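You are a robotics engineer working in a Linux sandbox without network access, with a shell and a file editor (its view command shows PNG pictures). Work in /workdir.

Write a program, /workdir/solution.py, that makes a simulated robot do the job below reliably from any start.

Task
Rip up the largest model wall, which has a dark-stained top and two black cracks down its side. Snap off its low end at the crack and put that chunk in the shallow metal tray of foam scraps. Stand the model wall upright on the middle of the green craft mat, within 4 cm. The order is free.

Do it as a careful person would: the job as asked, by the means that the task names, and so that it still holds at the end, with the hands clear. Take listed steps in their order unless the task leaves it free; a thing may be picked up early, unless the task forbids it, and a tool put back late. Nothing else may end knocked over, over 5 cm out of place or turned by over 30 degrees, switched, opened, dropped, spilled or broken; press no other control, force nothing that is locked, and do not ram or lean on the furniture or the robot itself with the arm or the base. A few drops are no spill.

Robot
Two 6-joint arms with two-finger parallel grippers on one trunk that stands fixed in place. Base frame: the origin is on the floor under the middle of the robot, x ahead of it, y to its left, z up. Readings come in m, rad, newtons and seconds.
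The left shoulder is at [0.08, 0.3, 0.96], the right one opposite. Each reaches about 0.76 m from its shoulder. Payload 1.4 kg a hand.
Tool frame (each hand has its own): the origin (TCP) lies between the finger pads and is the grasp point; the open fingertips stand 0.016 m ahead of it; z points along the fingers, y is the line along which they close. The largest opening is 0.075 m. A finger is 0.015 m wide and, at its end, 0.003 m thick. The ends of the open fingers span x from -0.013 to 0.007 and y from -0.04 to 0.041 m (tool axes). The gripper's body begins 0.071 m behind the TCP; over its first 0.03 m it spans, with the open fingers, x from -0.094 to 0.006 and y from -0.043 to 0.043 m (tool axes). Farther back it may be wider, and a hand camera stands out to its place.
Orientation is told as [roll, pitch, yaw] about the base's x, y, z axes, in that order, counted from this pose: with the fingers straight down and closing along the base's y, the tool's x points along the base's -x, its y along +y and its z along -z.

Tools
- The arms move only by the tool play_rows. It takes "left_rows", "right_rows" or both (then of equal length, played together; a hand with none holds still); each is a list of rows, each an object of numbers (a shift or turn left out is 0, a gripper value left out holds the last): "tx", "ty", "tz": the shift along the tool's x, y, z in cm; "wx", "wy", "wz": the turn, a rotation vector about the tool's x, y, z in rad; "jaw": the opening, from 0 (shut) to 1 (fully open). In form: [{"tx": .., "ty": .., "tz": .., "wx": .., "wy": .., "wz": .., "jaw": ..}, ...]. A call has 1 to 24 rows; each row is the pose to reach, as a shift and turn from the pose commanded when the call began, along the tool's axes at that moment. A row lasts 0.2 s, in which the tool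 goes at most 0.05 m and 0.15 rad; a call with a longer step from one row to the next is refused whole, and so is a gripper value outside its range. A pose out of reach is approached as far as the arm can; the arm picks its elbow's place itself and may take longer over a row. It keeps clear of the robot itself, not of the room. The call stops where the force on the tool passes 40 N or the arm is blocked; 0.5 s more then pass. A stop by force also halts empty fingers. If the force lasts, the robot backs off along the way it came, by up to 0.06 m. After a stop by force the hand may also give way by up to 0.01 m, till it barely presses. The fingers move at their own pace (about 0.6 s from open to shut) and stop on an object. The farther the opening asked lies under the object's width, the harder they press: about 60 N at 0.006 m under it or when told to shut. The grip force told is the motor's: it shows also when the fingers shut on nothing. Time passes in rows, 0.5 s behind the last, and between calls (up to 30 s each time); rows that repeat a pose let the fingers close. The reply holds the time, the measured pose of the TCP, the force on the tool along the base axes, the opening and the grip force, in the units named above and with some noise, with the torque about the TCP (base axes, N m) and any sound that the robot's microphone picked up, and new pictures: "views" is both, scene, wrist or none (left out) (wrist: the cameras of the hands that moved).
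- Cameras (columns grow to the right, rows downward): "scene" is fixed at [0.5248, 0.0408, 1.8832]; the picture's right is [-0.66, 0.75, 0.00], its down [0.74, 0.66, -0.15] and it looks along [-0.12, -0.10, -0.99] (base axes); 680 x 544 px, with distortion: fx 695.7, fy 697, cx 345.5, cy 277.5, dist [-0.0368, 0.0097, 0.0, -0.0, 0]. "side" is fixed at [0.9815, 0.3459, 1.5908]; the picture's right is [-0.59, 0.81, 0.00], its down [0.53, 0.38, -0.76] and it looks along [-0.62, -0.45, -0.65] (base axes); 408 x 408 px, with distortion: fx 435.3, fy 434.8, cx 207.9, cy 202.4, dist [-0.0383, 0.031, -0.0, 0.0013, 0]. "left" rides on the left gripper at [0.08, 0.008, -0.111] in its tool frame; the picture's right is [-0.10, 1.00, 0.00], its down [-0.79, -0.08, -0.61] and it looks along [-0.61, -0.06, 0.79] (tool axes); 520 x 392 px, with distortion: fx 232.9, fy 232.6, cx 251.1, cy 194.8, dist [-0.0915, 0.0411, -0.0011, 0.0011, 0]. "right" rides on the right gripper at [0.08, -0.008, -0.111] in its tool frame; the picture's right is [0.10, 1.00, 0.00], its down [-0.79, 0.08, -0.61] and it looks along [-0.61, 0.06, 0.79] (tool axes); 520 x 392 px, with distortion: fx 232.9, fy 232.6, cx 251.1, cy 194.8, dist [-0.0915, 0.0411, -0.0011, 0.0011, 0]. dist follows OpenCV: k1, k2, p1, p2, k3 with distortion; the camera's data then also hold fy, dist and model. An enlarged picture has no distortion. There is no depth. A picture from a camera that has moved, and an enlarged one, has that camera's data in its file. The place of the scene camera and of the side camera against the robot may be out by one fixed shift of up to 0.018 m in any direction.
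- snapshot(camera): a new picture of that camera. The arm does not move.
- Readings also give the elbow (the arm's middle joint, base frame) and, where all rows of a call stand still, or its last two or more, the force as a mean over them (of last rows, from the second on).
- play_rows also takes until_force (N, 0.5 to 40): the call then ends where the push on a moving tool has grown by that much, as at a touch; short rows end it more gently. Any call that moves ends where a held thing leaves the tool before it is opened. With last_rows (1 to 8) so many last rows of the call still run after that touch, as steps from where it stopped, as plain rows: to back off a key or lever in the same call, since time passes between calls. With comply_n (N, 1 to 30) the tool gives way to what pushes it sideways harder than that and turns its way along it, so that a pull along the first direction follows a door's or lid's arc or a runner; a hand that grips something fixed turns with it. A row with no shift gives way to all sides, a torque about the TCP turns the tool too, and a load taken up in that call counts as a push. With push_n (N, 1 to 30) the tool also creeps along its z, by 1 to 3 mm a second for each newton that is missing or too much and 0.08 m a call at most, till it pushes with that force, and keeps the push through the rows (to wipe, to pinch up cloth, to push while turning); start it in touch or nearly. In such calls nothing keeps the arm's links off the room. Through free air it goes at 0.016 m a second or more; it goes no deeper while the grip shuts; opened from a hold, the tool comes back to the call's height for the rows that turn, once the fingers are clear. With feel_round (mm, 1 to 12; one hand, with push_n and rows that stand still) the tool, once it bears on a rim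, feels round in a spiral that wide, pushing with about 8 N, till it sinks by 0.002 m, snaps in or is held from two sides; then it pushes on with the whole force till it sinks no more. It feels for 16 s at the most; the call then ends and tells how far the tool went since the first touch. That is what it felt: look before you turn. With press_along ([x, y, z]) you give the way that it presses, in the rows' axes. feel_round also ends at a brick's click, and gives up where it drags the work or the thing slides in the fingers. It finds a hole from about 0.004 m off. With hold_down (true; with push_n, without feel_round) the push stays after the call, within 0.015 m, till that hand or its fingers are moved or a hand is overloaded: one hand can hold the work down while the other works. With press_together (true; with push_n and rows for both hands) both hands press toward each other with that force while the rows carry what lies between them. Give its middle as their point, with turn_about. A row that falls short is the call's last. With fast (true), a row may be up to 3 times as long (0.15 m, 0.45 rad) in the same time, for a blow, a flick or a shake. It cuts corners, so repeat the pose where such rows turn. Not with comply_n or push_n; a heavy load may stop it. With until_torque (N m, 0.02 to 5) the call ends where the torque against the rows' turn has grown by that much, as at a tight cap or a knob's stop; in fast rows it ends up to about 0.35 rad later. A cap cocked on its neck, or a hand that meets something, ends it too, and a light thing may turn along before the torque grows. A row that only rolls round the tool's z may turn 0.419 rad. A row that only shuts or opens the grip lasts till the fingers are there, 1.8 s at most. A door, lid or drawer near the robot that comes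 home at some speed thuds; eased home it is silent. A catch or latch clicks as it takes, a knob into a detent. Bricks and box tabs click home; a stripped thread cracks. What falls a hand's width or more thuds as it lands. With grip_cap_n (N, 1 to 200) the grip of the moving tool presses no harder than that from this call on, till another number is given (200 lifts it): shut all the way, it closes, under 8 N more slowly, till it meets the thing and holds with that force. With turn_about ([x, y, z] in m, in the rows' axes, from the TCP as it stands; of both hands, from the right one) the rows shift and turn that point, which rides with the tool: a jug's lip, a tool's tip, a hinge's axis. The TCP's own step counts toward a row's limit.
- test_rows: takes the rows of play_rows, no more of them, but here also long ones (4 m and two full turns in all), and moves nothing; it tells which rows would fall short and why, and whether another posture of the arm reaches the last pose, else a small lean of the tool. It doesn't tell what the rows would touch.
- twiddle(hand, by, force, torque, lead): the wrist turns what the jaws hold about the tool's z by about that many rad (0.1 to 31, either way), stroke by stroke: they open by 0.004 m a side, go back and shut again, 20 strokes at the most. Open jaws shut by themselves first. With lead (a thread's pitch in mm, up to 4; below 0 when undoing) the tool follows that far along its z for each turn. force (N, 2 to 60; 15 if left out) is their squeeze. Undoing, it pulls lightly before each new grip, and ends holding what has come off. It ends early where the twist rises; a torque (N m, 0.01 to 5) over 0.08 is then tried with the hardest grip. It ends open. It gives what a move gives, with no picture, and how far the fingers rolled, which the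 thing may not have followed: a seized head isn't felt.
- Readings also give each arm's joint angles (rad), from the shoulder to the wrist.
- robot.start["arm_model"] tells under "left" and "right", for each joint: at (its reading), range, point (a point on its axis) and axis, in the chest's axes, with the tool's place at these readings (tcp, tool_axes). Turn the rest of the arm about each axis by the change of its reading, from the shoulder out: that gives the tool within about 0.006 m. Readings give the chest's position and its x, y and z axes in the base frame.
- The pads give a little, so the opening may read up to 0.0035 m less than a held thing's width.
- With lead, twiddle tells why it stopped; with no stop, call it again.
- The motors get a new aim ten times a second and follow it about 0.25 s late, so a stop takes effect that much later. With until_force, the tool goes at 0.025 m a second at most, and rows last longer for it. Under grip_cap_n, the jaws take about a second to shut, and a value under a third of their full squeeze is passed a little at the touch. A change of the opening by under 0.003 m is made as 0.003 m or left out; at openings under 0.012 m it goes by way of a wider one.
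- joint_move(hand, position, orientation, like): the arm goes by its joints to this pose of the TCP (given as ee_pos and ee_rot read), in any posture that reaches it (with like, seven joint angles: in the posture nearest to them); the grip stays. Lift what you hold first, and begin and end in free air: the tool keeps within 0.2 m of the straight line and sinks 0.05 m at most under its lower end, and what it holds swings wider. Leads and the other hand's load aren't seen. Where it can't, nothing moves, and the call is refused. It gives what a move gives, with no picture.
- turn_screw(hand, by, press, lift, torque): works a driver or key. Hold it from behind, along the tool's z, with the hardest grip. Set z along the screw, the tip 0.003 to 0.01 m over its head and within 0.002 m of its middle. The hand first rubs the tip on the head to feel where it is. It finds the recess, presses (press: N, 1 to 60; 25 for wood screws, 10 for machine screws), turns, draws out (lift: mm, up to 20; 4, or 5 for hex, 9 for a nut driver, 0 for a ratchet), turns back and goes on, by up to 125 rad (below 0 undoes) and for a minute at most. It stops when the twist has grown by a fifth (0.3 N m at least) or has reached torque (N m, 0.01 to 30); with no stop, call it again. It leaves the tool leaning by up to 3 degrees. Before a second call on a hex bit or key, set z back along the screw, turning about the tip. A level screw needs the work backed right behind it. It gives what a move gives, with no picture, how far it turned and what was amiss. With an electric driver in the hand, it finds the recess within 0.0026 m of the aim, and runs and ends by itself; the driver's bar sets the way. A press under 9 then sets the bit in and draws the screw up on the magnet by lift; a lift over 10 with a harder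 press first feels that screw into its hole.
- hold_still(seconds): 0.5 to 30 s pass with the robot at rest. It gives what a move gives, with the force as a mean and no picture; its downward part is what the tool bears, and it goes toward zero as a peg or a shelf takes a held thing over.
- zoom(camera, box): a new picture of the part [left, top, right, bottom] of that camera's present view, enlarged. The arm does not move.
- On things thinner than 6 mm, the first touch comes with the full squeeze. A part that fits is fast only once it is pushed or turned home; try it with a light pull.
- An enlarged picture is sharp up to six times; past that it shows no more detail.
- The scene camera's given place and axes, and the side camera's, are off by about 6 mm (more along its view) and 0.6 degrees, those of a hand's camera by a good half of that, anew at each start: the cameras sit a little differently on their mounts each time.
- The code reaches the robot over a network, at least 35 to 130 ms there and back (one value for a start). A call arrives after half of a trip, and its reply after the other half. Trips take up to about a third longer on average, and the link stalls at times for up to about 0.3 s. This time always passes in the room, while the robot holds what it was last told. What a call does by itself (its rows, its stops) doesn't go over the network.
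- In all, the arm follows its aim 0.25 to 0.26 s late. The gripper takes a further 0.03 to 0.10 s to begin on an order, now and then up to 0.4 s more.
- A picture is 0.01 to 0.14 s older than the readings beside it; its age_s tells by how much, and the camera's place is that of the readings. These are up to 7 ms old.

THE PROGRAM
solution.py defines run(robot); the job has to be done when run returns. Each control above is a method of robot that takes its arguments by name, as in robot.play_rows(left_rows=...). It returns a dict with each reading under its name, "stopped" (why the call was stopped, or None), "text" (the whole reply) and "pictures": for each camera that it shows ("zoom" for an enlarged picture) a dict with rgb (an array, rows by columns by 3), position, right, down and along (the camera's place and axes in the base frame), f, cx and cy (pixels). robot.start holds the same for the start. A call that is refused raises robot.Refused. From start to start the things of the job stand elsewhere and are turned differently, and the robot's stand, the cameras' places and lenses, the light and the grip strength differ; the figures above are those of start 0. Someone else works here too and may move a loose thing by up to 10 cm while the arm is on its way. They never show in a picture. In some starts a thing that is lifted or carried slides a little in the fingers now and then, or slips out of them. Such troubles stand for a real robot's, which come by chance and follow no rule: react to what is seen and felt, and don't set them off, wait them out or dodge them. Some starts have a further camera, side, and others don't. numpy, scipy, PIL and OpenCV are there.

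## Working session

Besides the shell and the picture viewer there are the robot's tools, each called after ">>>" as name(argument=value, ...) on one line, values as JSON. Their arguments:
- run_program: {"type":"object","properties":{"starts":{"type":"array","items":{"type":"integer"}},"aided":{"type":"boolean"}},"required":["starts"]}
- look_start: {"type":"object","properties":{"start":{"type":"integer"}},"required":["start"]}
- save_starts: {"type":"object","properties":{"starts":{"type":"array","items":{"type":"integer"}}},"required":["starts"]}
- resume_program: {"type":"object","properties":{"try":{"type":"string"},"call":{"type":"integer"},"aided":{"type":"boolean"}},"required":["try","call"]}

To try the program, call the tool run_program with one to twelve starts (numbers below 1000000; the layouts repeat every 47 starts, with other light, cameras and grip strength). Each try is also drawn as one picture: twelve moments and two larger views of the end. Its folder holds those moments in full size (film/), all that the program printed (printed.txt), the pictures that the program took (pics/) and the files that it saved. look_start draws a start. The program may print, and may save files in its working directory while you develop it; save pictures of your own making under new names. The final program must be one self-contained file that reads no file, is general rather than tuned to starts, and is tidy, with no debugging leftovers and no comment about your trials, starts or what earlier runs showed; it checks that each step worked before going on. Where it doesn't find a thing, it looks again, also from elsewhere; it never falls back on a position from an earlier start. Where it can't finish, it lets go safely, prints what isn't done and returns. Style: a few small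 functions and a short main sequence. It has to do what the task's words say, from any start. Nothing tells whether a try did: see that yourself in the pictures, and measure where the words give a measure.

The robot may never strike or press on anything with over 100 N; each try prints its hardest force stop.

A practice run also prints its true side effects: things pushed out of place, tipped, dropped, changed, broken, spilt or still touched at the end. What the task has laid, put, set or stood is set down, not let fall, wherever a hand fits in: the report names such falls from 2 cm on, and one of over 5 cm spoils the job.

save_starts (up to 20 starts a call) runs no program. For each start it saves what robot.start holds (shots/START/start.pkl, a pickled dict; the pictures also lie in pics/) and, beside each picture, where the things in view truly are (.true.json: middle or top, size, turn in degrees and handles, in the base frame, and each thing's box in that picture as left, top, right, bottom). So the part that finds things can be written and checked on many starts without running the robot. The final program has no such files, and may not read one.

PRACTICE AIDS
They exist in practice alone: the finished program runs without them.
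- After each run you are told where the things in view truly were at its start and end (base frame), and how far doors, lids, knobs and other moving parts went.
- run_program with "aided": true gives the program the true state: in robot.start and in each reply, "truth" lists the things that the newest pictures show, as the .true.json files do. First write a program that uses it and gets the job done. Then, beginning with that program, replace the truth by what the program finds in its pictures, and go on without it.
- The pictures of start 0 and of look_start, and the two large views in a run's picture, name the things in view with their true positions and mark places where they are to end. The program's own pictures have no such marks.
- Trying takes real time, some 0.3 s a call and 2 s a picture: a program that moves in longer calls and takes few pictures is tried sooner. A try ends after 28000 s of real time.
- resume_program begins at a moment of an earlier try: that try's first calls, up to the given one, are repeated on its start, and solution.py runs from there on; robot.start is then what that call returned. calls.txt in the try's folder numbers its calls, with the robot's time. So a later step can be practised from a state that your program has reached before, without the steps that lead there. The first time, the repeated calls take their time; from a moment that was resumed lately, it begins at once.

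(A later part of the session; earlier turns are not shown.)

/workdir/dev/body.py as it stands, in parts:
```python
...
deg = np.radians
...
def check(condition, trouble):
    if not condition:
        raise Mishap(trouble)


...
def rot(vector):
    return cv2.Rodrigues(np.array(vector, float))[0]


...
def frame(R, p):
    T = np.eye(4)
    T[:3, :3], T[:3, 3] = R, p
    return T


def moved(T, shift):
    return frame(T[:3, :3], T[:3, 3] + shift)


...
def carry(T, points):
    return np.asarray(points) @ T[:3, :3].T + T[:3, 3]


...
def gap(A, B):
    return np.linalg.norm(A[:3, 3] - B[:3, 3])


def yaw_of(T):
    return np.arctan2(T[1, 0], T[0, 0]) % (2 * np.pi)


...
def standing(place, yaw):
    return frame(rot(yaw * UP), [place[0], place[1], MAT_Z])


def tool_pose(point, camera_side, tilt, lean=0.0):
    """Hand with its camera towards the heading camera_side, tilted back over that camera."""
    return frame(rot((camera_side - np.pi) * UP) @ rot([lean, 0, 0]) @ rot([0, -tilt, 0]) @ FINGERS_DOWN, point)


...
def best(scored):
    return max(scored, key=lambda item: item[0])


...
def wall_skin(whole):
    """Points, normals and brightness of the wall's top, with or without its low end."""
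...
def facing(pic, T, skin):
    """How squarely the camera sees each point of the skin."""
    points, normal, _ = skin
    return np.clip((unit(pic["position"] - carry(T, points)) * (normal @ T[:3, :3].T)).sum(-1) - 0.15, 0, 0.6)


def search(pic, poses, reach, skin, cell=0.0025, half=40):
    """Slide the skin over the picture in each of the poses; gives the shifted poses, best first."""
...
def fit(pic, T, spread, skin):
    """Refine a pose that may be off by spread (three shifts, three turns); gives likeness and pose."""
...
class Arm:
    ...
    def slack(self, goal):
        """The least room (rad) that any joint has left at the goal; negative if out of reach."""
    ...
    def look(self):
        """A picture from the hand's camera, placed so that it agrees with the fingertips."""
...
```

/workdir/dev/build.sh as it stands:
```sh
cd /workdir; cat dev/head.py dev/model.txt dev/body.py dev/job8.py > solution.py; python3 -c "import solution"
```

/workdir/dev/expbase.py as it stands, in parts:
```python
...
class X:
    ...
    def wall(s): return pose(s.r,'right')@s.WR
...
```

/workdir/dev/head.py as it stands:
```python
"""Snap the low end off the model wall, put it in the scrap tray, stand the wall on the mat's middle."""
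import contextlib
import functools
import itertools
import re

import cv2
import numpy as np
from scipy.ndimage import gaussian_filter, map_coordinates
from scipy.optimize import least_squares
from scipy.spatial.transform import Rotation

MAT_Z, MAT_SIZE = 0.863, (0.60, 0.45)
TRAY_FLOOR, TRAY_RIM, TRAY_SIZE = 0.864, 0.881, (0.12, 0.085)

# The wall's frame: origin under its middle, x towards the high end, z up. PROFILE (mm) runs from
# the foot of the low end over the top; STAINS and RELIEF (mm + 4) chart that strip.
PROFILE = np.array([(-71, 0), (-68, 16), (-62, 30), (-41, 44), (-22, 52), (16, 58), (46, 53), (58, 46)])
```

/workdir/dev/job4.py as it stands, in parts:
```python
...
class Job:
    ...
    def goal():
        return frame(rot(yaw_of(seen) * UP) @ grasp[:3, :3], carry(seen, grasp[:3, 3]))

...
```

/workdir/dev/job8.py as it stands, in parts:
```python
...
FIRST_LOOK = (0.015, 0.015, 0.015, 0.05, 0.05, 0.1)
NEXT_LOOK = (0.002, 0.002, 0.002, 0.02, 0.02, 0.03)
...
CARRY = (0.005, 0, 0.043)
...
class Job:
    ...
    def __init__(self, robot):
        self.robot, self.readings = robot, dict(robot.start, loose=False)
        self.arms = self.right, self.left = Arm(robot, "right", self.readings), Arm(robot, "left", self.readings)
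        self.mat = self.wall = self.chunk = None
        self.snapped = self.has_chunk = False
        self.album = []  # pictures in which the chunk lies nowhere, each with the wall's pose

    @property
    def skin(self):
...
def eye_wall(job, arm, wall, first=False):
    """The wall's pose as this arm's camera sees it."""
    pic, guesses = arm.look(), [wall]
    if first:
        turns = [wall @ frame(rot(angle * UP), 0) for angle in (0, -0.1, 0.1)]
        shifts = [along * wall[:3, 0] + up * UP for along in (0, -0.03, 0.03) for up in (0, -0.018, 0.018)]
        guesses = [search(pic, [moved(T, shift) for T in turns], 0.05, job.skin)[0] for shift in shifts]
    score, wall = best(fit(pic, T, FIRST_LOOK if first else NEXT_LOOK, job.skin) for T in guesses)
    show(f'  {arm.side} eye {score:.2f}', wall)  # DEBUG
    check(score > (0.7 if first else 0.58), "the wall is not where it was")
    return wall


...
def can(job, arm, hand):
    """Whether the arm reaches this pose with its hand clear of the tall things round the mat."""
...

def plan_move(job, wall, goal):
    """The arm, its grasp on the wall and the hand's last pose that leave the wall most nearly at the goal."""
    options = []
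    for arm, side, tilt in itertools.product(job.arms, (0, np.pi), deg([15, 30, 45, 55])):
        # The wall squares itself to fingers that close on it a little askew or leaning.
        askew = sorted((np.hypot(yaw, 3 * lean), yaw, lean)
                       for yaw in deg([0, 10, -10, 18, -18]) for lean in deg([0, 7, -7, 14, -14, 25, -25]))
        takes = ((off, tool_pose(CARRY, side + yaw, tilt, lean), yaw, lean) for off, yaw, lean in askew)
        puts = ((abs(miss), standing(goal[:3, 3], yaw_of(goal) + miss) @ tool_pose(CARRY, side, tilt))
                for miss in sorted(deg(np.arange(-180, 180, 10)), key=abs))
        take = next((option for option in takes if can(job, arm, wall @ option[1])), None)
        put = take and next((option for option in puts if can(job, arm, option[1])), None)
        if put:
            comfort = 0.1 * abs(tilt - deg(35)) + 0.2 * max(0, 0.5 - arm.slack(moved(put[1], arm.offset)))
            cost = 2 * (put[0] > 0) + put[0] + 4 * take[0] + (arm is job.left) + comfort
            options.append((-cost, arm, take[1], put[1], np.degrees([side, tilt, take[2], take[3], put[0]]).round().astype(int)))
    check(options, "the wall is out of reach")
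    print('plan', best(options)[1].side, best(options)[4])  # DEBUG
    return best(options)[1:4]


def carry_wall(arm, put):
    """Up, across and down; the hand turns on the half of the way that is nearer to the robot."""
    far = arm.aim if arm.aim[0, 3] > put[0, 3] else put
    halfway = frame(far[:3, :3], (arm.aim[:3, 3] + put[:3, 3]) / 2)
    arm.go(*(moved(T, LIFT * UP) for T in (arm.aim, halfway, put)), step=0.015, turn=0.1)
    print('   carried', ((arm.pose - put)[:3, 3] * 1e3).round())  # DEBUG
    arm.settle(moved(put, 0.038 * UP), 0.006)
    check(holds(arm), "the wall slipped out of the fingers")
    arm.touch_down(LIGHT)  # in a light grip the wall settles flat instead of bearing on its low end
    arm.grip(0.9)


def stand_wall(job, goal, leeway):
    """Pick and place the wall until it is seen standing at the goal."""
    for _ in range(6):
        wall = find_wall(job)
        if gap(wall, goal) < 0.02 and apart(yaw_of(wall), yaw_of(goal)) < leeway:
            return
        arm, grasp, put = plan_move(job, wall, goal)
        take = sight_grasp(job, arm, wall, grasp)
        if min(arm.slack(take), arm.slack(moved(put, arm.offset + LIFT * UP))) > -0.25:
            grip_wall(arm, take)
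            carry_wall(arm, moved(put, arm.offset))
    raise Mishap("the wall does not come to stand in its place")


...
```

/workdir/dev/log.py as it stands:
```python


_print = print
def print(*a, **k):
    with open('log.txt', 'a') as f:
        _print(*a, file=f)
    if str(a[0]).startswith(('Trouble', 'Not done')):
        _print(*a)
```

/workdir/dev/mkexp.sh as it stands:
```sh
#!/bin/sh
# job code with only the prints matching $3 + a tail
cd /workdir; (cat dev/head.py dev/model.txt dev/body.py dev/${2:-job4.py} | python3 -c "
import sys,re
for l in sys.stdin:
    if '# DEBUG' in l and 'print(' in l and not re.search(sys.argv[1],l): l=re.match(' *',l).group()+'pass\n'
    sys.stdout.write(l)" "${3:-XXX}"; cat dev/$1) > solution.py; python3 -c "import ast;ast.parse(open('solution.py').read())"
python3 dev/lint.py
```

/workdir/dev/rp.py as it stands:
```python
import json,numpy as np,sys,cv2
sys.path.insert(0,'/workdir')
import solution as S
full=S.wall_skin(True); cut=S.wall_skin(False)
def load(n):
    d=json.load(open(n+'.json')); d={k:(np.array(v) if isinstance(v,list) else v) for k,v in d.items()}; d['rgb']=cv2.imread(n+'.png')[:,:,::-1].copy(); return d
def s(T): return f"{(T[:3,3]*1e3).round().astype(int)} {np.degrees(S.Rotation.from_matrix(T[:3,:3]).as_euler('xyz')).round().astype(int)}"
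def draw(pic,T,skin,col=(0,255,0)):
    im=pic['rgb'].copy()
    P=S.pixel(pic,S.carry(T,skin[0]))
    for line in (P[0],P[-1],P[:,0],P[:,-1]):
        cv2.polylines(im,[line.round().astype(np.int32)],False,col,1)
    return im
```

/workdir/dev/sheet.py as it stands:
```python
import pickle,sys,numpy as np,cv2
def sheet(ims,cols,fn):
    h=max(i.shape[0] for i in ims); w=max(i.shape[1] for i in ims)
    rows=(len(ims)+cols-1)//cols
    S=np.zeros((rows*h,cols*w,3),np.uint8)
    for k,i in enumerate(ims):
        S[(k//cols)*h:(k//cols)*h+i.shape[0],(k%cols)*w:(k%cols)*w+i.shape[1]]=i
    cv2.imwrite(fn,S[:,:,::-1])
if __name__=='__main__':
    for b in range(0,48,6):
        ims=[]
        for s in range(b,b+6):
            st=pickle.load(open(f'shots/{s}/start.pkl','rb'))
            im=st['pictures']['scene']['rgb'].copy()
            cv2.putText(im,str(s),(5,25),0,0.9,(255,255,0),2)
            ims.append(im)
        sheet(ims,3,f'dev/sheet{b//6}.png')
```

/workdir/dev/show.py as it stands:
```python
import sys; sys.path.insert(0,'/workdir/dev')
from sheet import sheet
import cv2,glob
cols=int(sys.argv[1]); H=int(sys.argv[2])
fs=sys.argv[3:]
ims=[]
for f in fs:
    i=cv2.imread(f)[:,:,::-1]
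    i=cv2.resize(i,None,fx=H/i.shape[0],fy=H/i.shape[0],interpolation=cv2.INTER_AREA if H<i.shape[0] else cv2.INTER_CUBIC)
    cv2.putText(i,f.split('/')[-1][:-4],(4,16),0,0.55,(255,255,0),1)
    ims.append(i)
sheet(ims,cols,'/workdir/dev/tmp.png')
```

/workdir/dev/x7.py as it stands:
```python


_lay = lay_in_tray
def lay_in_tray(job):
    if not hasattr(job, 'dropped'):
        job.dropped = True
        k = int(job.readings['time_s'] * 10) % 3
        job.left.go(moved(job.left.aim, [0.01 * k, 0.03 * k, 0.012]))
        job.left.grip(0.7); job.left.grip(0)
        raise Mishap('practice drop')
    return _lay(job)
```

```bash
cd /workdir && sh dev/build.sh && R=runs/069_start121/pics; python3 dev/show.py 3 392 $R/009_scene.png $R/012_right.png $R/018_right.png $R/021_right.png $R/035_scene.png $R/041_right.png; cat $R/012_right.json
```

```text
{"position": [0.5321, -0.2741, 1.0077], "right": [-0.962, 0.2639, -0.0697], "down": [-0.029, 0.1548, 0.9875], "along": [0.2714, 0.952, -0.1413], "f": 232.9, "cx": 251.1, "cy": 194.8, "fy": 232.6, "dist": [-0.0915, 0.0411, -0.0011, 0.0011, 0], "model": "radial", "age_s": 0.024}
```

View /workdir/dev/tmp.png

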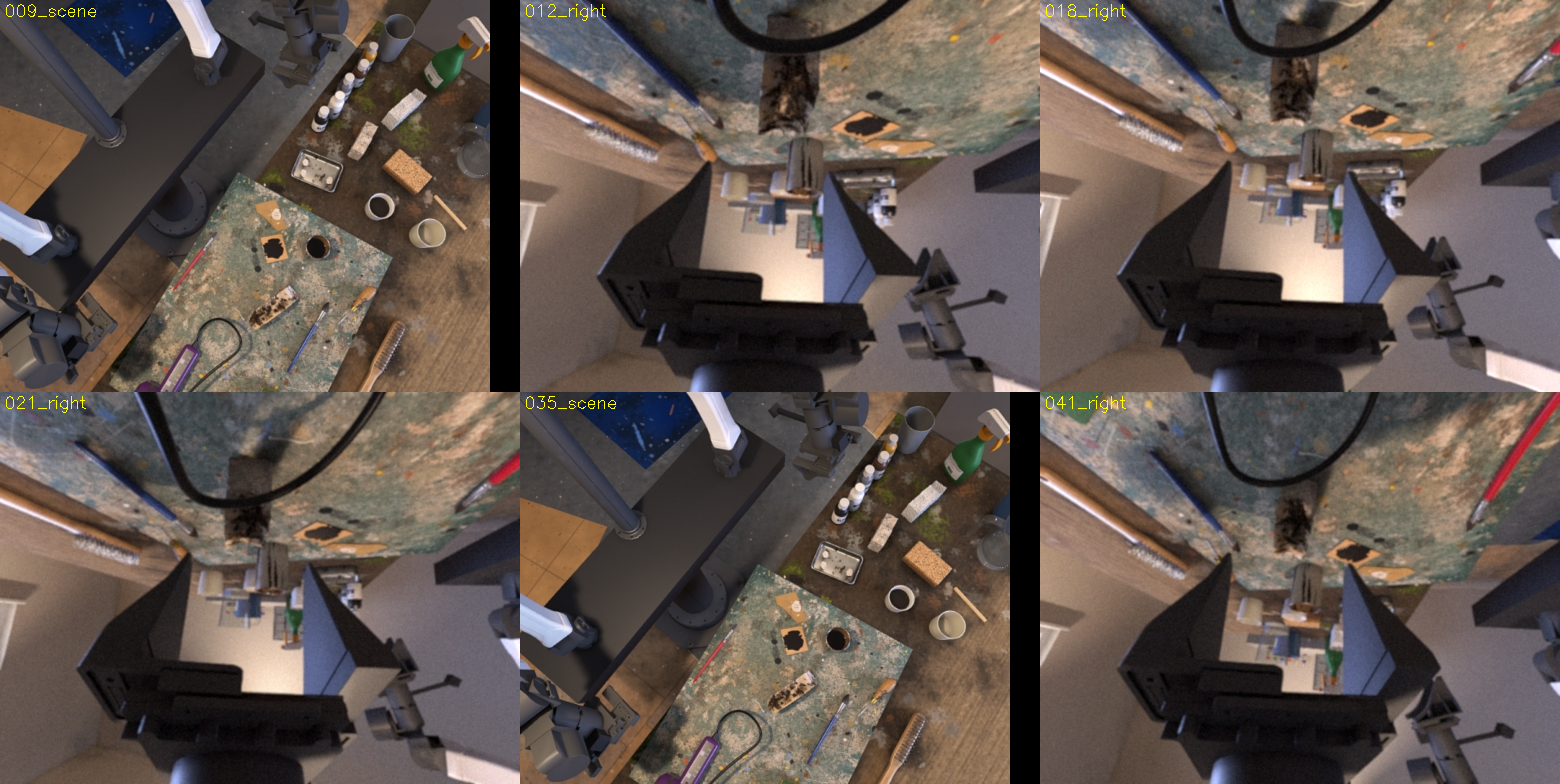

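```bash
cd /workdir && cat > dev/t_121.py <<'E'
import sys; sys.path.insert(0,'/workdir/dev')
from rp import *
from sheet import sheet
R='runs/069_start121/pics/'
wall0=S.standing((0.581,-0.109),np.radians(-109))
ims=[]
for n,off in (('012_right',np.zeros(3)),('018_right',np.array([-.021,-.027,.017])),('018_right',np.zeros(3))):
    pic=load(R+n); wall=S.moved(wall0,off)
    turns=[wall@S.frame(S.rot(a*S.UP),0) for a in (0,-.1,.1)]
    shifts=[al*wall[:3,0]+up*S.UP for al in (0,-.03,.03) for up in (0,-.018,.018)]
    gs=[S.search(pic,[S.moved(T,sh) for T in turns],0.05,full)[0] for sh in shifts]
    print(n)
    res=[S.fit(pic,T,S.FIRST_LOOK,full) for T in gs]
    for g,(sc,T) in zip(gs,res): print('  ',s(g),'->','%.2f'%sc,s(T))
    im=draw(pic,S.best(res)[1],full); pic2=dict(pic,rgb=im)
    im=draw(pic2,S.moved(wall0,[-.004,.008,0]),full,(255,0,0))
    ims.append(cv2.resize(im[0:180,180:360],None,fx=3,fy=3,interpolation=cv2.INTER_CUBIC))
sheet(ims,3,'/workdir/dev/tmp.png')
E
python3 dev/t_121.py; grep -h "eye" runs/06[4579]_start*/log.txt 2>/dev/null | grep -v tray | awk '{print}' | wc -l
```

```text
012_right
   [577 -92 863] [   0    0 -109] -> 0.71 [ 571 -127  878] [   0   -3 -108]
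   [589 -54 845] [   0    0 -109] -> 0.72 [ 562 -137  882] [  -4   -7 -105]
   [ 567 -134  881] [   0    0 -109] -> 0.72 [ 562 -137  882] [  -3   -6 -103]
   [621 -50 863] [   0    0 -115] -> 0.40 [644  55 827] [   3   12 -105]
   [ 560 -134  845] [   0    0 -103] -> 0.42 [ 558 -156  868] [  -2   -6 -102]
   [571 -21 881] [   0    0 -103] -> 0.44 [576 -88 915] [   6    6 -113]
   [585 -66 863] [   0    0 -109] -> 0.56 [610 -63 848] [  22  -12 -134]
   [588 -25 845] [   0    0 -103] -> 0.56 [567 -20 846] [-14  -1 -98]
   [ 567 -114  881] [   0    0 -103] -> 0.66 [ 568 -141  891] [   3   -2 -104]
018_right
   [ 578 -110  880] [   0    0 -109] -> 0.62 [ 569 -146  898] [   4    0 -110]
   [594 -65 862] [   0    0 -109] -> 0.73 [ 550 -174  897] [  -6  -30 -112]
   [ 562 -157  898] [   0    0 -109] -> 0.72 [ 552 -166  891] [  -5  -17 -109]
   [ 569 -128  880] [   0    0 -109] -> 0.68 [ 561 -158  891] [   1  -12 -108]
   [582 -93 862] [   0    0 -109] -> 0.65 [ 567 -143  885] [   3   -7 -106]
   [ 558 -166  898] [   0    0 -109] -> 0.35 [ 535 -199  919] [ -11   -6 -108]
   [585 -24 880] [   0    0 -103] -> 0.49 [ 551 -175  918] [ 13 -29 -95]
   [541 -56 862] [   0    0 -115] -> 0.18 [549  -2 829] [  -5   -6 -125]
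   [682 -20 898] [   0    0 -103] -> 0.55 [701  17 877] [ -19    1 -103]
018_right
   [580 -93 863] [   0    0 -109] -> 0.68 [ 561 -155  888] [   1  -12 -107]
   [591 -57 845] [   0    0 -109] -> 0.69 [ 559 -154  887] [  -1  -12 -106]
   [ 570 -133  881] [   0    0 -115] -> 0.69 [ 559 -156  888] [  -1  -13 -107]
   [ 569 -157  863] [   0    0 -109] -> 0.26 [618 -59 800] [ 23  20 -97]
   [ 578 -130  845] [   0    0 -109] -> 0.47 [612 -22 775] [  -1    8 -103]
   [573 -19 881] [   0    0 -109] -> 0.27 [ 540 -190  924] [  5 -29 -98]
   [593 -71 863] [   0    0 -115] -> 0.73 [ 555 -156  893] [  -3  -24 -104]
   [ 617 -123  845] [   0    0 -103] -> 0.36 [ 620 -110  845] [   1   12 -106]
   [ 567 -109  881] [   0    0 -103] -> 0.63 [ 562 -159  900] [   3   -6 -107]
274
```

View /workdir/dev/tmp.png

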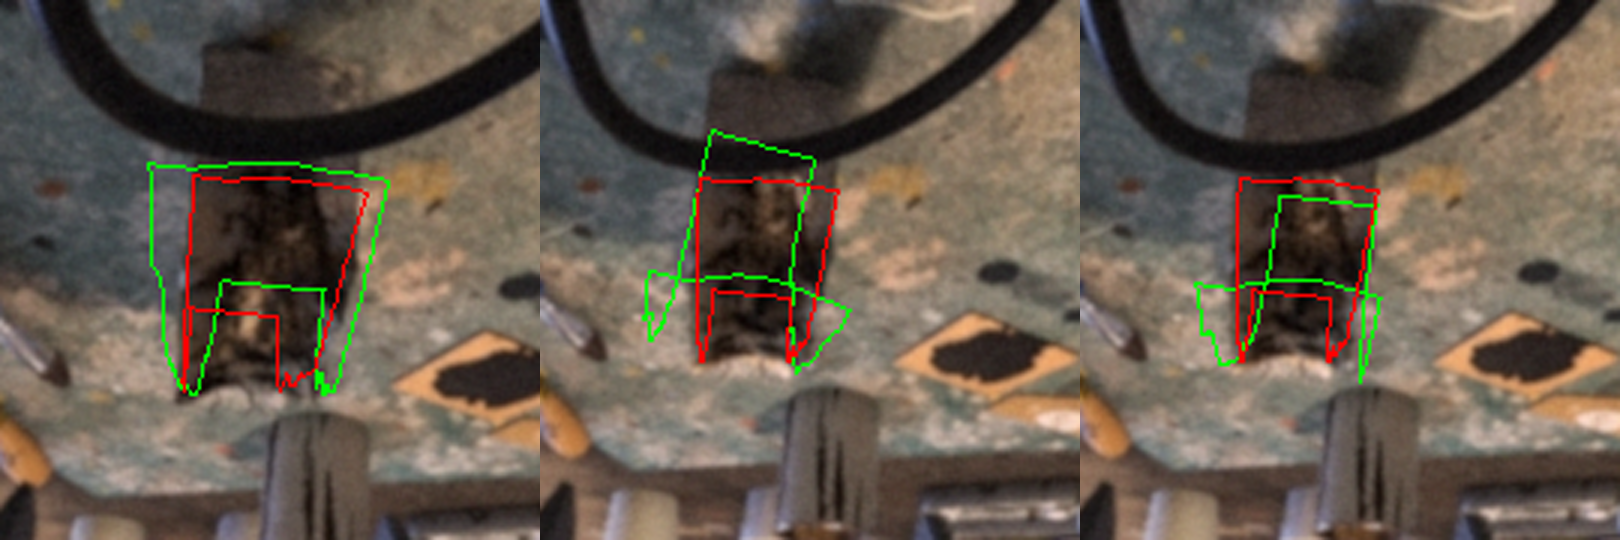

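```bash
cd /workdir && cat > dev/t_122.py <<'E'
import glob,re,collections
rows=collections.defaultdict(list)
for f in sorted(glob.glob('runs/0[6-9]*_start*/log.txt')):
    L=open(f).read().splitlines()
    for i,l in enumerate(L):
        if l.startswith('plan'):
            key=tuple(l.split()[1:2]+re.findall(r'-?\d+',l)[:2])
            e=[]
            for m in L[i+1:]:
                if 'eye' in m and 'tray' not in m: e.append((float(m.split()[2]),re.findall(r'-?\d+',m.split('[')[2])[:2]))
                elif m.startswith(('   carried','Trouble','plan')): break
            rows[key].append((f.split('/')[1],e))
for k,v in rows.items():
    print(k,len(v))
    for n,e in v:
        if k[2]!='30' or min([x[0] for x in e]+[1])<0.8: print('   ',n,' '.join('%.2f(%s,%s)'%(a,*b) for a,b in e))
E
python3 dev/t_122.py
cat > dev/t_123.py <<'E'
import sys; sys.path.insert(0,'/workdir/dev')
from rp import *
R='runs/069_start121/pics/'
wall0=S.standing((0.577,-0.101),np.radians(-109))
for n in ('012_right','018_right','021_right'):
    pic=load(R+n)
    w=S.facing(pic,wall0,full); print(n,w.sum(),w.shape, S.carry(np.linalg.inv(wall0),pic['position']).round(3))
    for sp in (S.NEXT_LOOK,S.FIRST_LOOK):
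        for g in (wall0,S.search(pic,[wall0],0.03,full)[0]):
            sc,T=S.fit(pic,g,sp,full); print('   %.2f'%sc,s(T),S.facing(pic,T,full).sum())
E
python3 dev/t_123.py
```

```text
('right', '0', '30') 19
    067_start115 0.73(-12,-23) 0.92(-4,-1) 0.92(-4,-1)
    069_start117 0.90(3,3) 0.41(-2,-2) 0.37(0,0)
('right', '0', '45') 25
    065_start101 0.82(-6,3) 0.51(-4,4)
    065_start101 0.78(-6,1) 0.46(0,-2)
    065_start101 0.84(-5,3) 0.53(-3,5)
    065_start101 0.79(-6,1) 0.44(-4,4)
    065_start101 0.80(-6,3) 0.52(-5,5)
    065_start111 0.91(-2,0) 0.88(-1,0)
    065_start134 0.87(-3,2) 0.92(-2,2) 0.74(-1,0)
    065_start7 0.91(-1,4) 0.91(0,5) 0.88(0,5)
    067_start101 0.90(1,5) 0.91(0,5) 0.90(0,5)
    067_start108 0.93(1,-1) 0.92(1,0) 0.90(1,-1)
    067_start110 0.90(3,-3) 0.88(2,-4)
    067_start110 0.91(0,1) 0.90(2,1)
    067_start110 0.88(5,-3) 0.89(3,-4) 0.87(4,-4)
    067_start113 0.88(5,1) 0.79(6,3) 0.81(7,3)
    067_start113 0.83(11,7) 0.79(11,7)
    067_start114 0.90(0,0) 0.88(0,0)
    069_start113 0.93(5,1) 0.79(6,3) 0.82(7,3)
    069_start113 0.73(5,-1) 0.82(6,-1)
    069_start113 0.83(5,2) 0.84(6,3)
    069_start116 0.91(-2,-1) 0.88(-1,-1)
    069_start116 0.92(1,-2) 0.89(0,-2)
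    069_start117 0.95(3,2) 0.91(3,3)
    069_start118 0.95(2,-1) 0.94(2,0) 0.89(3,0)
    069_start118 0.91(3,0) 0.86(4,2)
    069_start121 0.72(-4,-5) 0.72(-5,-18) 0.30(-8,-24) 0.73(-6,-19)
('right', '0', '55') 9
    065_start101 0.88(-3,2) 0.80(-4,2)
    065_start7 0.83(6,-4) 0.84(7,-5)
    065_start7 0.73(2,7) 0.91(2,5) 0.88(1,6)
    067_start101 0.83(8,0) 0.77(7,-2)
    067_start101 0.64(-4,-5)
    067_start101 0.92(-2,3) 0.91(-2,5) 0.88(-2,5)
    067_start110 0.86(4,-4) 0.86(4,-4) 0.85(5,-4)
    067_start113 0.79(5,3) 0.84(6,2)
    067_start114 0.86(-4,-1) 0.80(-2,-1)
('right', '180', '55') 2
    065_start105 0.82(-1,0) 0.80(-2,1)
    065_start111 0.95(1,-1) 0.89(1,-1)
('left', '180', '45') 4
    065_start105 0.91(0,-4) 0.82(0,-3)
    067_start115 0.83(-3,-2) 0.85(-5,-2) 0.83(-5,-3)
    069_start115 0.83(-3,-2) 0.86(-5,-2) 0.85(-5,-3)
    069_start119 0.87(-2,-1) 0.83(-3,0)
('right', '180', '15') 1
    067_start109 0.91(0,-2) 0.88(0,-2)
('left', '180', '55') 1
    067_start112 0.86(-3,-1) 0.87(-4,-1)
('right', '180', '45') 1
    069_start116 0.92(0,2) 0.92(0,2)
012_right 265.96174007240006 (18, 80) [0.178 0.014 0.145]
   0.69 [ 576 -108  870] [   0    1 -110] 270.36593460603757
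   0.69 [ 576 -105  869] [   0    1 -110] 272.98437415326
   0.71 [ 571 -127  878] [   0   -3 -108] 232.64236355574548
   0.71 [ 570 -127  878] [   0   -3 -108] 232.20825393543183
018_right 276.3864397043558 (18, 80) [0.212 0.003 0.167]
   0.73 [ 578 -101  867] [   0    1 -110] 281.2490275344103
   0.73 [579 -99 865] [   0    2 -110] 284.90243302444946
   0.68 [ 562 -157  890] [   1  -11 -108] 171.7474103195409
   0.68 [ 562 -157  890] [   1  -12 -108] 170.70667235871576
021_right 204.77763928234017 (18, 80) [0.224 0.006 0.139]
   0.79 [ 580 -101  865] [  -1    0 -111] 196.27269976245512
   0.79 [582 -96 863] [   0    1 -111] 205.3252749373563
   0.80 [ 581 -103  864] [   0   -2 -112] 184.87680542297528
   0.80 [ 580 -105  864] [   0   -2 -112] 178.79316783480624
```

```bash
cd /workdir && cat > dev/mkset.py <<'E'
"""first-look cases from the logs: (run, pic, prior, whole, logged result, later result)"""
import sys; sys.path.insert(0,'/workdir/dev')
from rp import *
import glob,re,pickle,os
def T_of(l):
    a,b=re.findall(r'\[([^\]]*)\]',l)[:2]
    return S.frame(S.Rotation.from_euler('xyz',[float(v) for v in b.split()],degrees=True).as_matrix(),np.array([float(v) for v in a.split()])/1e3)
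cases=[]
for f in sorted(glob.glob('runs/0[6-9]*_start*/log.txt')):
    d=os.path.dirname(f)
    pics={a:[p[:-5] for p in sorted(glob.glob(d+'/pics/*_%s.json'%a)) if '/000_' not in p] for a in('left','right')}
    # drop the looks from the parked or touring poses
    pics={a:[p for p in v if json.load(open(p+'.json'))['position'][2]<1.075 or json.load(open(p+'.json'))['position'][0]>0.3] for a,v in pics.items()}
    L=open(f).read().splitlines()
    n={a:sum(1 for l in L if f'{a} eye' in l or (a=='left' and 'tray eye' in l)) for a in pics}
    if any(n[a]!=len(pics[a]) for a in pics): print('skip',d,n,{a:len(v) for a,v in pics.items()}); continue
    off={'left':np.zeros(3),'right':np.zeros(3)}; k={'left':0,'right':0}; whole=True; fresh={'left':True,'right':True}; cur={}
    for l in L:
        if l.startswith('wall'): wall=T_of(l); fresh={'left':True,'right':True}
        elif 'drawn' in l or 'heard: pop' in l: whole=False
        elif 'tray eye' in l: k['left']+=1
        elif ' eye ' in l:
            a=l.split()[0]; p=pics[a][k[a]]; k[a]+=1; T=T_of(l); sc=float(l.split()[2])
            if fresh[a]:
                w=wall if not (a=='left' and not fresh['right']) else S.standing(wall[:3,3],np.radians(273))
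                cur[a]=dict(run=d,pic=p,prior=S.moved(w,off[a]),whole=whole,score=sc,T=T,later=None); cases.append(cur[a]); fresh[a]=False
            elif sc>0.58: cur[a]['later']=T
            if sc>0.7: off[a]=T[:3,3]-wall[:3,3]
pickle.dump(cases,open('dev/first.pkl','wb')); print(len(cases))
E
python3 dev/mkset.py; nproc
```

```text
131
2
```

```bash
cd /workdir && cat > dev/t_first2.py <<'E'
import os; os.environ['OMP_NUM_THREADS']='1'; os.environ['OPENBLAS_NUM_THREADS']='1'
import sys; sys.path.insert(0,'/workdir/dev')
from rp import *
import pickle,multiprocessing as mp,time
cv2.setNumThreads(1)
cases=pickle.load(open('dev/first.pkl','rb'))
MID=(0.006,0.006,0.006,0.03,0.03,0.06)
def one(c):
    pic=load(c['pic']); wall=c['prior']; skin=S.wall_skin(c['whole'])
    turns=[wall@S.frame(S.rot(a*S.UP),0) for a in (0,-.1,.1)]
    shifts=[al*wall[:3,0]+up*S.UP for al in (0,-.03,.03) for up in (0,-.018,.018)]
    gs=[S.search(pic,[S.moved(T,sh) for T in turns],0.05,skin)[0] for sh in shifts]
    return {n:[S.fit(pic,T,sp,skin) for T in gs] for n,sp in (('F',S.FIRST_LOOK),('M',MID),('N',S.NEXT_LOOK))}
t=time.time()
with mp.Pool(2) as P: res=P.map(one,cases)
pickle.dump(res,open('dev/first_res.pkl','wb')); print(time.time()-t)
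E
timeout 570 python3 dev/t_first2.py
```

```text
107.0221655368805
```

```bash
cd /workdir && cat > dev/t_first3.py <<'E'
import sys; sys.path.insert(0,'/workdir/dev')
from rp import *
import pickle
cases=pickle.load(open('dev/first.pkl','rb')); res=pickle.load(open('dev/first_res.pkl','rb'))
tilt=lambda T: np.arccos(T[2,2])
def pen(T,prior): return (tilt(T)/0.5)**2*0.5+((T[2,3]-prior[2,3])/0.1)**2*0.5
D=[]
for c,r in zip(cases,res):
    A=S.best(r['F'])
    out={}
    for n,cand in (('F',r['F']),('FM',r['F']+r['M']),('M',r['M']),('FN',r['F']+r['N'])):
        out[n]=max(cand,key=lambda x:x[0]-pen(x[1],c['prior']))
    d={n:1e3*S.gap(A[1],v[1]) for n,v in out.items()}
    if max(d.values())>6 or A[0]<0.8 or tilt(A[1])>0.15:
        print(c['pic'][5:],'prior',s(c['prior']),'later',c['later'] is not None and s(c['later']))
        print('      old %.2f'%A[0],s(A[1]),*['| %s %.2f %s'%(n,v[0],s(v[1])) for n,v in out.items() if n!='F'])
    if A[0]>0.8: D.append([np.degrees(tilt(A[1])),1e3*(A[1][2,3]-0.863)])
print(np.percentile(D,[0,5,50,95,100],axis=0).round(1))
E
python3 dev/t_first3.py
```

```text
065_start101/pics/053_right prior [499 -51 875] [ -4   1 -90] later False
      old 0.82 [505 -49 871] [ -6   3 -93] | FM 0.81 [506 -59 876] [ -6   1 -92] | M 0.81 [506 -59 876] [ -6   1 -92] | FN 0.81 [506 -58 875] [ -5   1 -92]
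065_start101/pics/067_right prior [505 -42 870] [ -4   1 -90] later False
      old 0.77 [505 -59 876] [ -6   1 -92] | FM 0.77 [505 -59 875] [ -6   1 -92] | M 0.77 [505 -59 875] [ -6   1 -92] | FN 0.77 [506 -55 874] [ -6   2 -93]
065_start101/pics/095_right prior [506 -43 870] [ -3   1 -90] later False
      old 0.79 [504 -58 875] [ -7   1 -92] | FM 0.79 [505 -58 875] [ -6   1 -92] | M 0.79 [505 -58 875] [ -6   1 -92] | FN 0.79 [505 -58 875] [ -5   1 -92]
065_start101/pics/109_right prior [504 -53 875] [ -4   1 -90] later False
      old 0.80 [505 -51 872] [ -6   3 -93] | FM 0.80 [505 -56 874] [ -6   2 -92] | M 0.80 [505 -56 874] [ -6   2 -92] | FN 0.80 [505 -59 875] [ -6   1 -92]
065_start7/pics/070_left prior [519 -36 863] [  0   0 -87] later [511 -53 870] [ -9  -4 -85]
      old 0.87 [510 -53 871] [-10  -2 -86] | FM 0.87 [511 -53 871] [ -9  -2 -86] | M 0.87 [511 -53 871] [ -9  -2 -86] | FN 0.87 [510 -53 871] [-10  -2 -86]
065_start7/pics/169_right prior [ 732 -160  873] [   0    0 -180] later False
      old 0.75 [ 723 -153  897] [  2   6 179] | FM 0.75 [ 722 -153  897] [  2   6 179] | M 0.75 [ 722 -153  897] [  2   6 179] | FN 0.73 [ 715 -154  897] [   2    3 -179]
067_start101/pics/048_right prior [506 -39 883] [  0   0 -88] later False
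      old 0.88 [530 -35 875] [  7   3 -87] | FM 0.88 [529 -36 875] [  7   2 -87] | M 0.88 [529 -36 875] [  7   2 -87] | FN 0.87 [528 -41 877] [  5   1 -86]
067_start101/pics/066_left prior [498 -58 863] [  0   0 -87] later [509 -50 870] [ -9  -1 -86]
      old 0.90 [503 -50 867] [-10   0 -88] | FM 0.89 [504 -50 867] [ -9   0 -87] | M 0.89 [504 -50 867] [ -9   0 -87] | FN 0.88 [505 -51 866] [ -8   0 -86]
067_start101/pics/189_right prior [629 -61 883] [  0   1 164] later [631 -63 882] [ -2   5 162]
      old 0.91 [626 -59 882] [ -2   5 164] | FM 0.91 [618 -58 884] [ -2   3 163] | M 0.91 [618 -58 884] [ -2   3 163] | FN 0.91 [626 -59 882] [ -2   5 164]
067_start109/pics/057_left prior [ 430 -116  863] [  0   0 -87] later [ 425 -102  859] [ -8  -1 -85]
      old 0.85 [417 -94 859] [ -9   1 -87] | FM 0.85 [418 -93 859] [ -8   1 -86] | M 0.85 [418 -93 859] [ -8   1 -86] | FN 0.84 [420 -91 859] [ -7   1 -85]
067_start112/pics/042_right prior [474 -99 863] [  0   0 -89] later [ 477 -103  863] [  6  -3 -84]
      old 0.84 [ 482 -102  867] [  6  -2 -86] | FM 0.84 [481 -96 865] [  5   0 -86] | M 0.84 [481 -96 865] [  5   0 -86] | FN 0.84 [480 -96 865] [  4   0 -86]
067_start112/pics/054_left prior [ 462 -114  861] [  0   0 -87] later [ 469 -110  861] [ -8   0 -82]
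      old 0.85 [464 -99 860] [ -8   2 -83] | FM 0.85 [465 -99 860] [ -8   2 -82] | M 0.85 [465 -99 860] [ -8   2 -82] | FN 0.84 [466 -98 860] [ -6   2 -82]
067_start113/pics/019_right prior [ 570 -151  867] [   0    1 -100] later [ 573 -146  866] [   7    3 -100]
      old 0.79 [ 571 -143  869] [  6   3 -99] | FM 0.79 [ 570 -143  868] [  5   2 -99] | M 0.79 [ 570 -143  868] [  5   2 -99] | FN 0.79 [ 568 -143  868] [  4   2 -99]
067_start113/pics/151_right prior [ 551 -103  866] [  0   1 -88] later [ 552 -106  866] [  6   2 -88]
      old 0.79 [ 548 -100  871] [  5   4 -86] | FM 0.79 [ 545 -107  872] [  3   2 -85] | M 0.79 [ 545 -107  872] [  3   2 -85] | FN 0.79 [ 547 -102  871] [  5   3 -86]
067_start113/pics/172_right prior [535 -76 866] [  2   1 -90] later [533 -72 875] [ 11   7 -85]
      old 0.83 [534 -69 878] [ 11   6 -85] | FM 0.83 [532 -70 878] [ 10   6 -85] | M 0.83 [532 -70 878] [ 10   6 -85] | FN 0.78 [531 -89 883] [  6   0 -83]
067_start113/pics/196_right prior [531 -72 875] [  1   1 -87] later [533 -70 874] [ 11   7 -84]
      old 0.83 [531 -68 877] [ 11   7 -83] | FM 0.81 [528 -87 880] [  7   0 -80] | M 0.81 [528 -87 880] [  7   0 -80] | FN 0.82 [529 -84 880] [  9   1 -81]
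069_start113/pics/019_right prior [ 570 -152  867] [   0    1 -100] later [ 573 -147  866] [   7    3 -100]
      old 0.79 [ 570 -145  869] [  6   3 -99] | FM 0.79 [ 570 -145  869] [  5   2 -99] | M 0.79 [ 570 -145  869] [  5   2 -99] | FN 0.78 [ 569 -144  868] [  4   2 -99]
069_start113/pics/041_right prior [ 577 -148  866] [   0    1 -100] later [ 574 -160  869] [  6  -1 -99]
      old 0.73 [ 573 -164  877] [  6  -1 -99] | FM 0.73 [ 572 -162  876] [  4  -1 -98] | M 0.73 [ 572 -162  876] [  4  -1 -98] | FN 0.74 [ 573 -146  869] [  4   2 -99]
069_start113/pics/069_right prior [ 531 -107  869] [  0   1 -88] later [ 533 -106  867] [  5  -3 -86]
      old 0.85 [ 531 -107  871] [  5  -4 -86] | FM 0.85 [ 531 -107  871] [  5  -4 -86] | M 0.84 [528 -93 869] [  3   2 -87] | FN 0.85 [ 531 -107  871] [  5  -4 -86]
069_start116/pics/012_right prior [ 515 -148  863] [ 1  0 72] later [ 522 -147  853] [ 0  2 71]
      old 0.92 [ 522 -147  852] [ 0  2 70] | FM 0.92 [ 522 -148  852] [ 0  2 71] | M 0.92 [ 522 -148  852] [ 0  2 71] | FN 0.92 [ 520 -153  855] [ 1  3 71]
069_start120/pics/045_right prior [423 -52 865] [  0   0 -89] later [425 -61 863] [  4  -5 -88]
      old 0.79 [426 -58 869] [  2  -4 -87] | FM 0.79 [425 -58 869] [  2  -3 -87] | M 0.79 [425 -58 869] [  2  -3 -87] | FN 0.79 [425 -48 865] [  2  -1 -88]
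069_start121/pics/012_right prior [ 581 -109  863] [   0    0 -109] later False
      old 0.72 [ 562 -137  882] [  -3   -6 -103] | FM 0.71 [ 574 -118  875] [   0   -1 -109] | M 0.71 [ 574 -118  875] [   0   -1 -109] | FN 0.71 [ 571 -127  878] [   0   -3 -108]
069_start121/pics/018_right prior [ 560 -136  880] [   0    0 -109] later [ 547 -174  889] [  -6  -19 -108]
      old 0.73 [ 550 -174  897] [  -6  -30 -112] | FM 0.69 [ 571 -123  876] [   1   -3 -107] | M 0.69 [ 571 -123  876] [   1   -3 -107] | FN 0.73 [579 -98 865] [   0    2 -110]
[[  0.4 -14.3]
 [  1.2 -11. ]
 [  3.7   2.5]
 [  8.5  22.3]
 [ 12.9  35.1]]
```

```bash
cd /workdir && sed -i 's/^def pen.*/def pen(T,prior): return 1.5*(1-T[2,2])/' dev/t_first3.py && sed -i "s/for n,cand in (('F',r\['F'\]),('FM',r\['F'\]+r\['M'\]),('M',r\['M'\]),/for n,cand in (('F',r['F']),/; s/if max(d.values())>6 or A\[0\]<0.8 or tilt(A\[1\])>0.15/if max(d.values())>5/" dev/t_first3.py && python3 dev/t_first3.py
```

```text
065_start101/pics/081_right prior [505 -52 874] [ -4   1 -90] later False
      old 0.84 [506 -50 871] [ -5   3 -93] | FN 0.84 [506 -55 873] [ -4   2 -93]
065_start101/pics/109_right prior [504 -53 875] [ -4   1 -90] later False
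      old 0.80 [505 -51 872] [ -6   3 -93] | FN 0.80 [505 -51 872] [ -6   3 -93]
067_start101/pics/048_right prior [506 -39 883] [  0   0 -88] later False
      old 0.88 [530 -35 875] [  7   3 -87] | FN 0.87 [528 -41 877] [  5   1 -86]
067_start112/pics/042_right prior [474 -99 863] [  0   0 -89] later [ 477 -103  863] [  6  -3 -84]
      old 0.84 [ 482 -102  867] [  6  -2 -86] | FN 0.84 [480 -96 865] [  4   0 -86]
067_start113/pics/196_right prior [531 -72 875] [  1   1 -87] later [533 -70 874] [ 11   7 -84]
      old 0.83 [531 -68 877] [ 11   7 -83] | FN 0.82 [529 -84 880] [  9   1 -81]
069_start113/pics/041_right prior [ 577 -148  866] [   0    1 -100] later [ 574 -160  869] [  6  -1 -99]
      old 0.73 [ 573 -164  877] [  6  -1 -99] | FN 0.74 [ 573 -146  869] [  4   2 -99]
069_start115/pics/055_right prior [410 -61 856] [  0   0 -90] later [415 -60 855] [ -4   0 -94]
      old 0.92 [413 -60 858] [ -4   0 -94] | FN 0.92 [415 -64 859] [ -2  -2 -94]
069_start116/pics/012_right prior [ 515 -148  863] [ 1  0 72] later [ 522 -147  853] [ 0  2 71]
      old 0.92 [ 522 -147  852] [ 0  2 70] | FN 0.92 [ 520 -153  855] [ 1  3 71]
069_start121/pics/018_right prior [ 560 -136  880] [   0    0 -109] later [ 547 -174  889] [  -6  -19 -108]
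      old 0.73 [ 550 -174  897] [  -6  -30 -112] | FN 0.73 [579 -98 865] [   0    2 -110]
[[  0.4 -14.3]
 [  1.2 -11. ]
 [  3.7   2.5]
 [  8.5  22.3]
 [ 12.9  35.1]]
```

```bash
cd /workdir && cp dev/job8.py dev/job9.py && python3 - <<'E'
import re
p='dev/job9.py'; s=open(p).read()
def rep(a,b):
    global s
    assert s.count(a)==1,(a,s.count(a))
    s=s.replace(a,b)
rep('''    pic, guesses = arm.look(), [wall]
    if first:
''','''    pic, guesses, spreads = arm.look(), [wall], [NEXT_LOOK]
    if first:
        spreads.append(FIRST_LOOK)
''')
rep('''    score, wall = best(fit(pic, T, FIRST_LOOK if first else NEXT_LOOK, job.skin) for T in guesses)
''','''    fits = (fit(pic, T, spread, job.skin) for T in guesses for spread in spreads)
    score, wall = max(fits, key=lambda found: found[0] + 1.5 * found[1][2, 2])  # upright poses are the likelier
''')
rep('''        self.album = []  # pictures in which the chunk lies nowhere, each with the wall's pose
''','''        self.album = []  # pictures in which the chunk lies nowhere, each with the wall's pose
        self.ways_tried = []  # ways to take the wall that have not moved it yet
''')
a=s.index('def plan_move'); b=s.index('def carry_wall')
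s=s[:a]+'''def plan_move(job, wall, goal):
    """The arm, its grasp on the wall and the hand's last pose that leave the wall most nearly at the goal."""
    # The wall squares itself to fingers that close on it a little askew or leaning.
    askew = sorted((np.hypot(yaw, 3 * lean), yaw, lean)
                   for yaw in deg([0, 10, -10, 18, -18]) for lean in deg([0, 7, -7, 14, -14, 25, -25]))
    misses, options = sorted(deg(np.arange(-180, 180, 10)), key=abs), []
    for way in itertools.product(job.arms, (0, np.pi), deg([15, 30, 45, 55])):
        arm, side, tilt = way
        grasps = ((off, tool_pose(CARRY, side + yaw, tilt, lean)) for off, yaw, lean in askew)
        puts = ((abs(miss), standing(goal[:3, 3], yaw_of(goal) + miss) @ tool_pose(CARRY, side, tilt)) for miss in misses)
        off, grasp = next(((off, T) for off, T in grasps if can(job, arm, wall @ T)), (0, None))
        miss, put = next(((miss, T) for miss, T in puts if grasp is not None and can(job, arm, T)), (0, None))
        if put is not None:
            strain = 0.1 * abs(tilt - deg(35)) + 0.2 * max(0, 0.5 - arm.slack(moved(put, arm.offset)))
            cost = 2 * (miss > 0) + miss + 4 * off + (arm is job.left) + strain + job.ways_tried.count(way) // 2
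            options.append((-cost, way, grasp, put))
    check(options, "the wall is out of reach")
    _, way, grasp, put = best(options)
    job.ways_tried.append(way)
    print('plan', way[0].side, np.degrees(way[1:]).round().astype(int), '%.2f' % _)  # DEBUG
    return way[0], grasp, put


'''+s[b:]
rep('''            carry_wall(arm, moved(put, arm.offset))
''','''            carry_wall(arm, moved(put, arm.offset))
            job.ways_tried.clear()
''')
open(p,'w').write(s)
E
sed -i 's/job8/job9/' dev/build.sh
cat dev/log.py dev/x7.py > dev/x9.py; sh dev/mkexp.sh x9.py job9.py '.'
```

```text
(no output)
```

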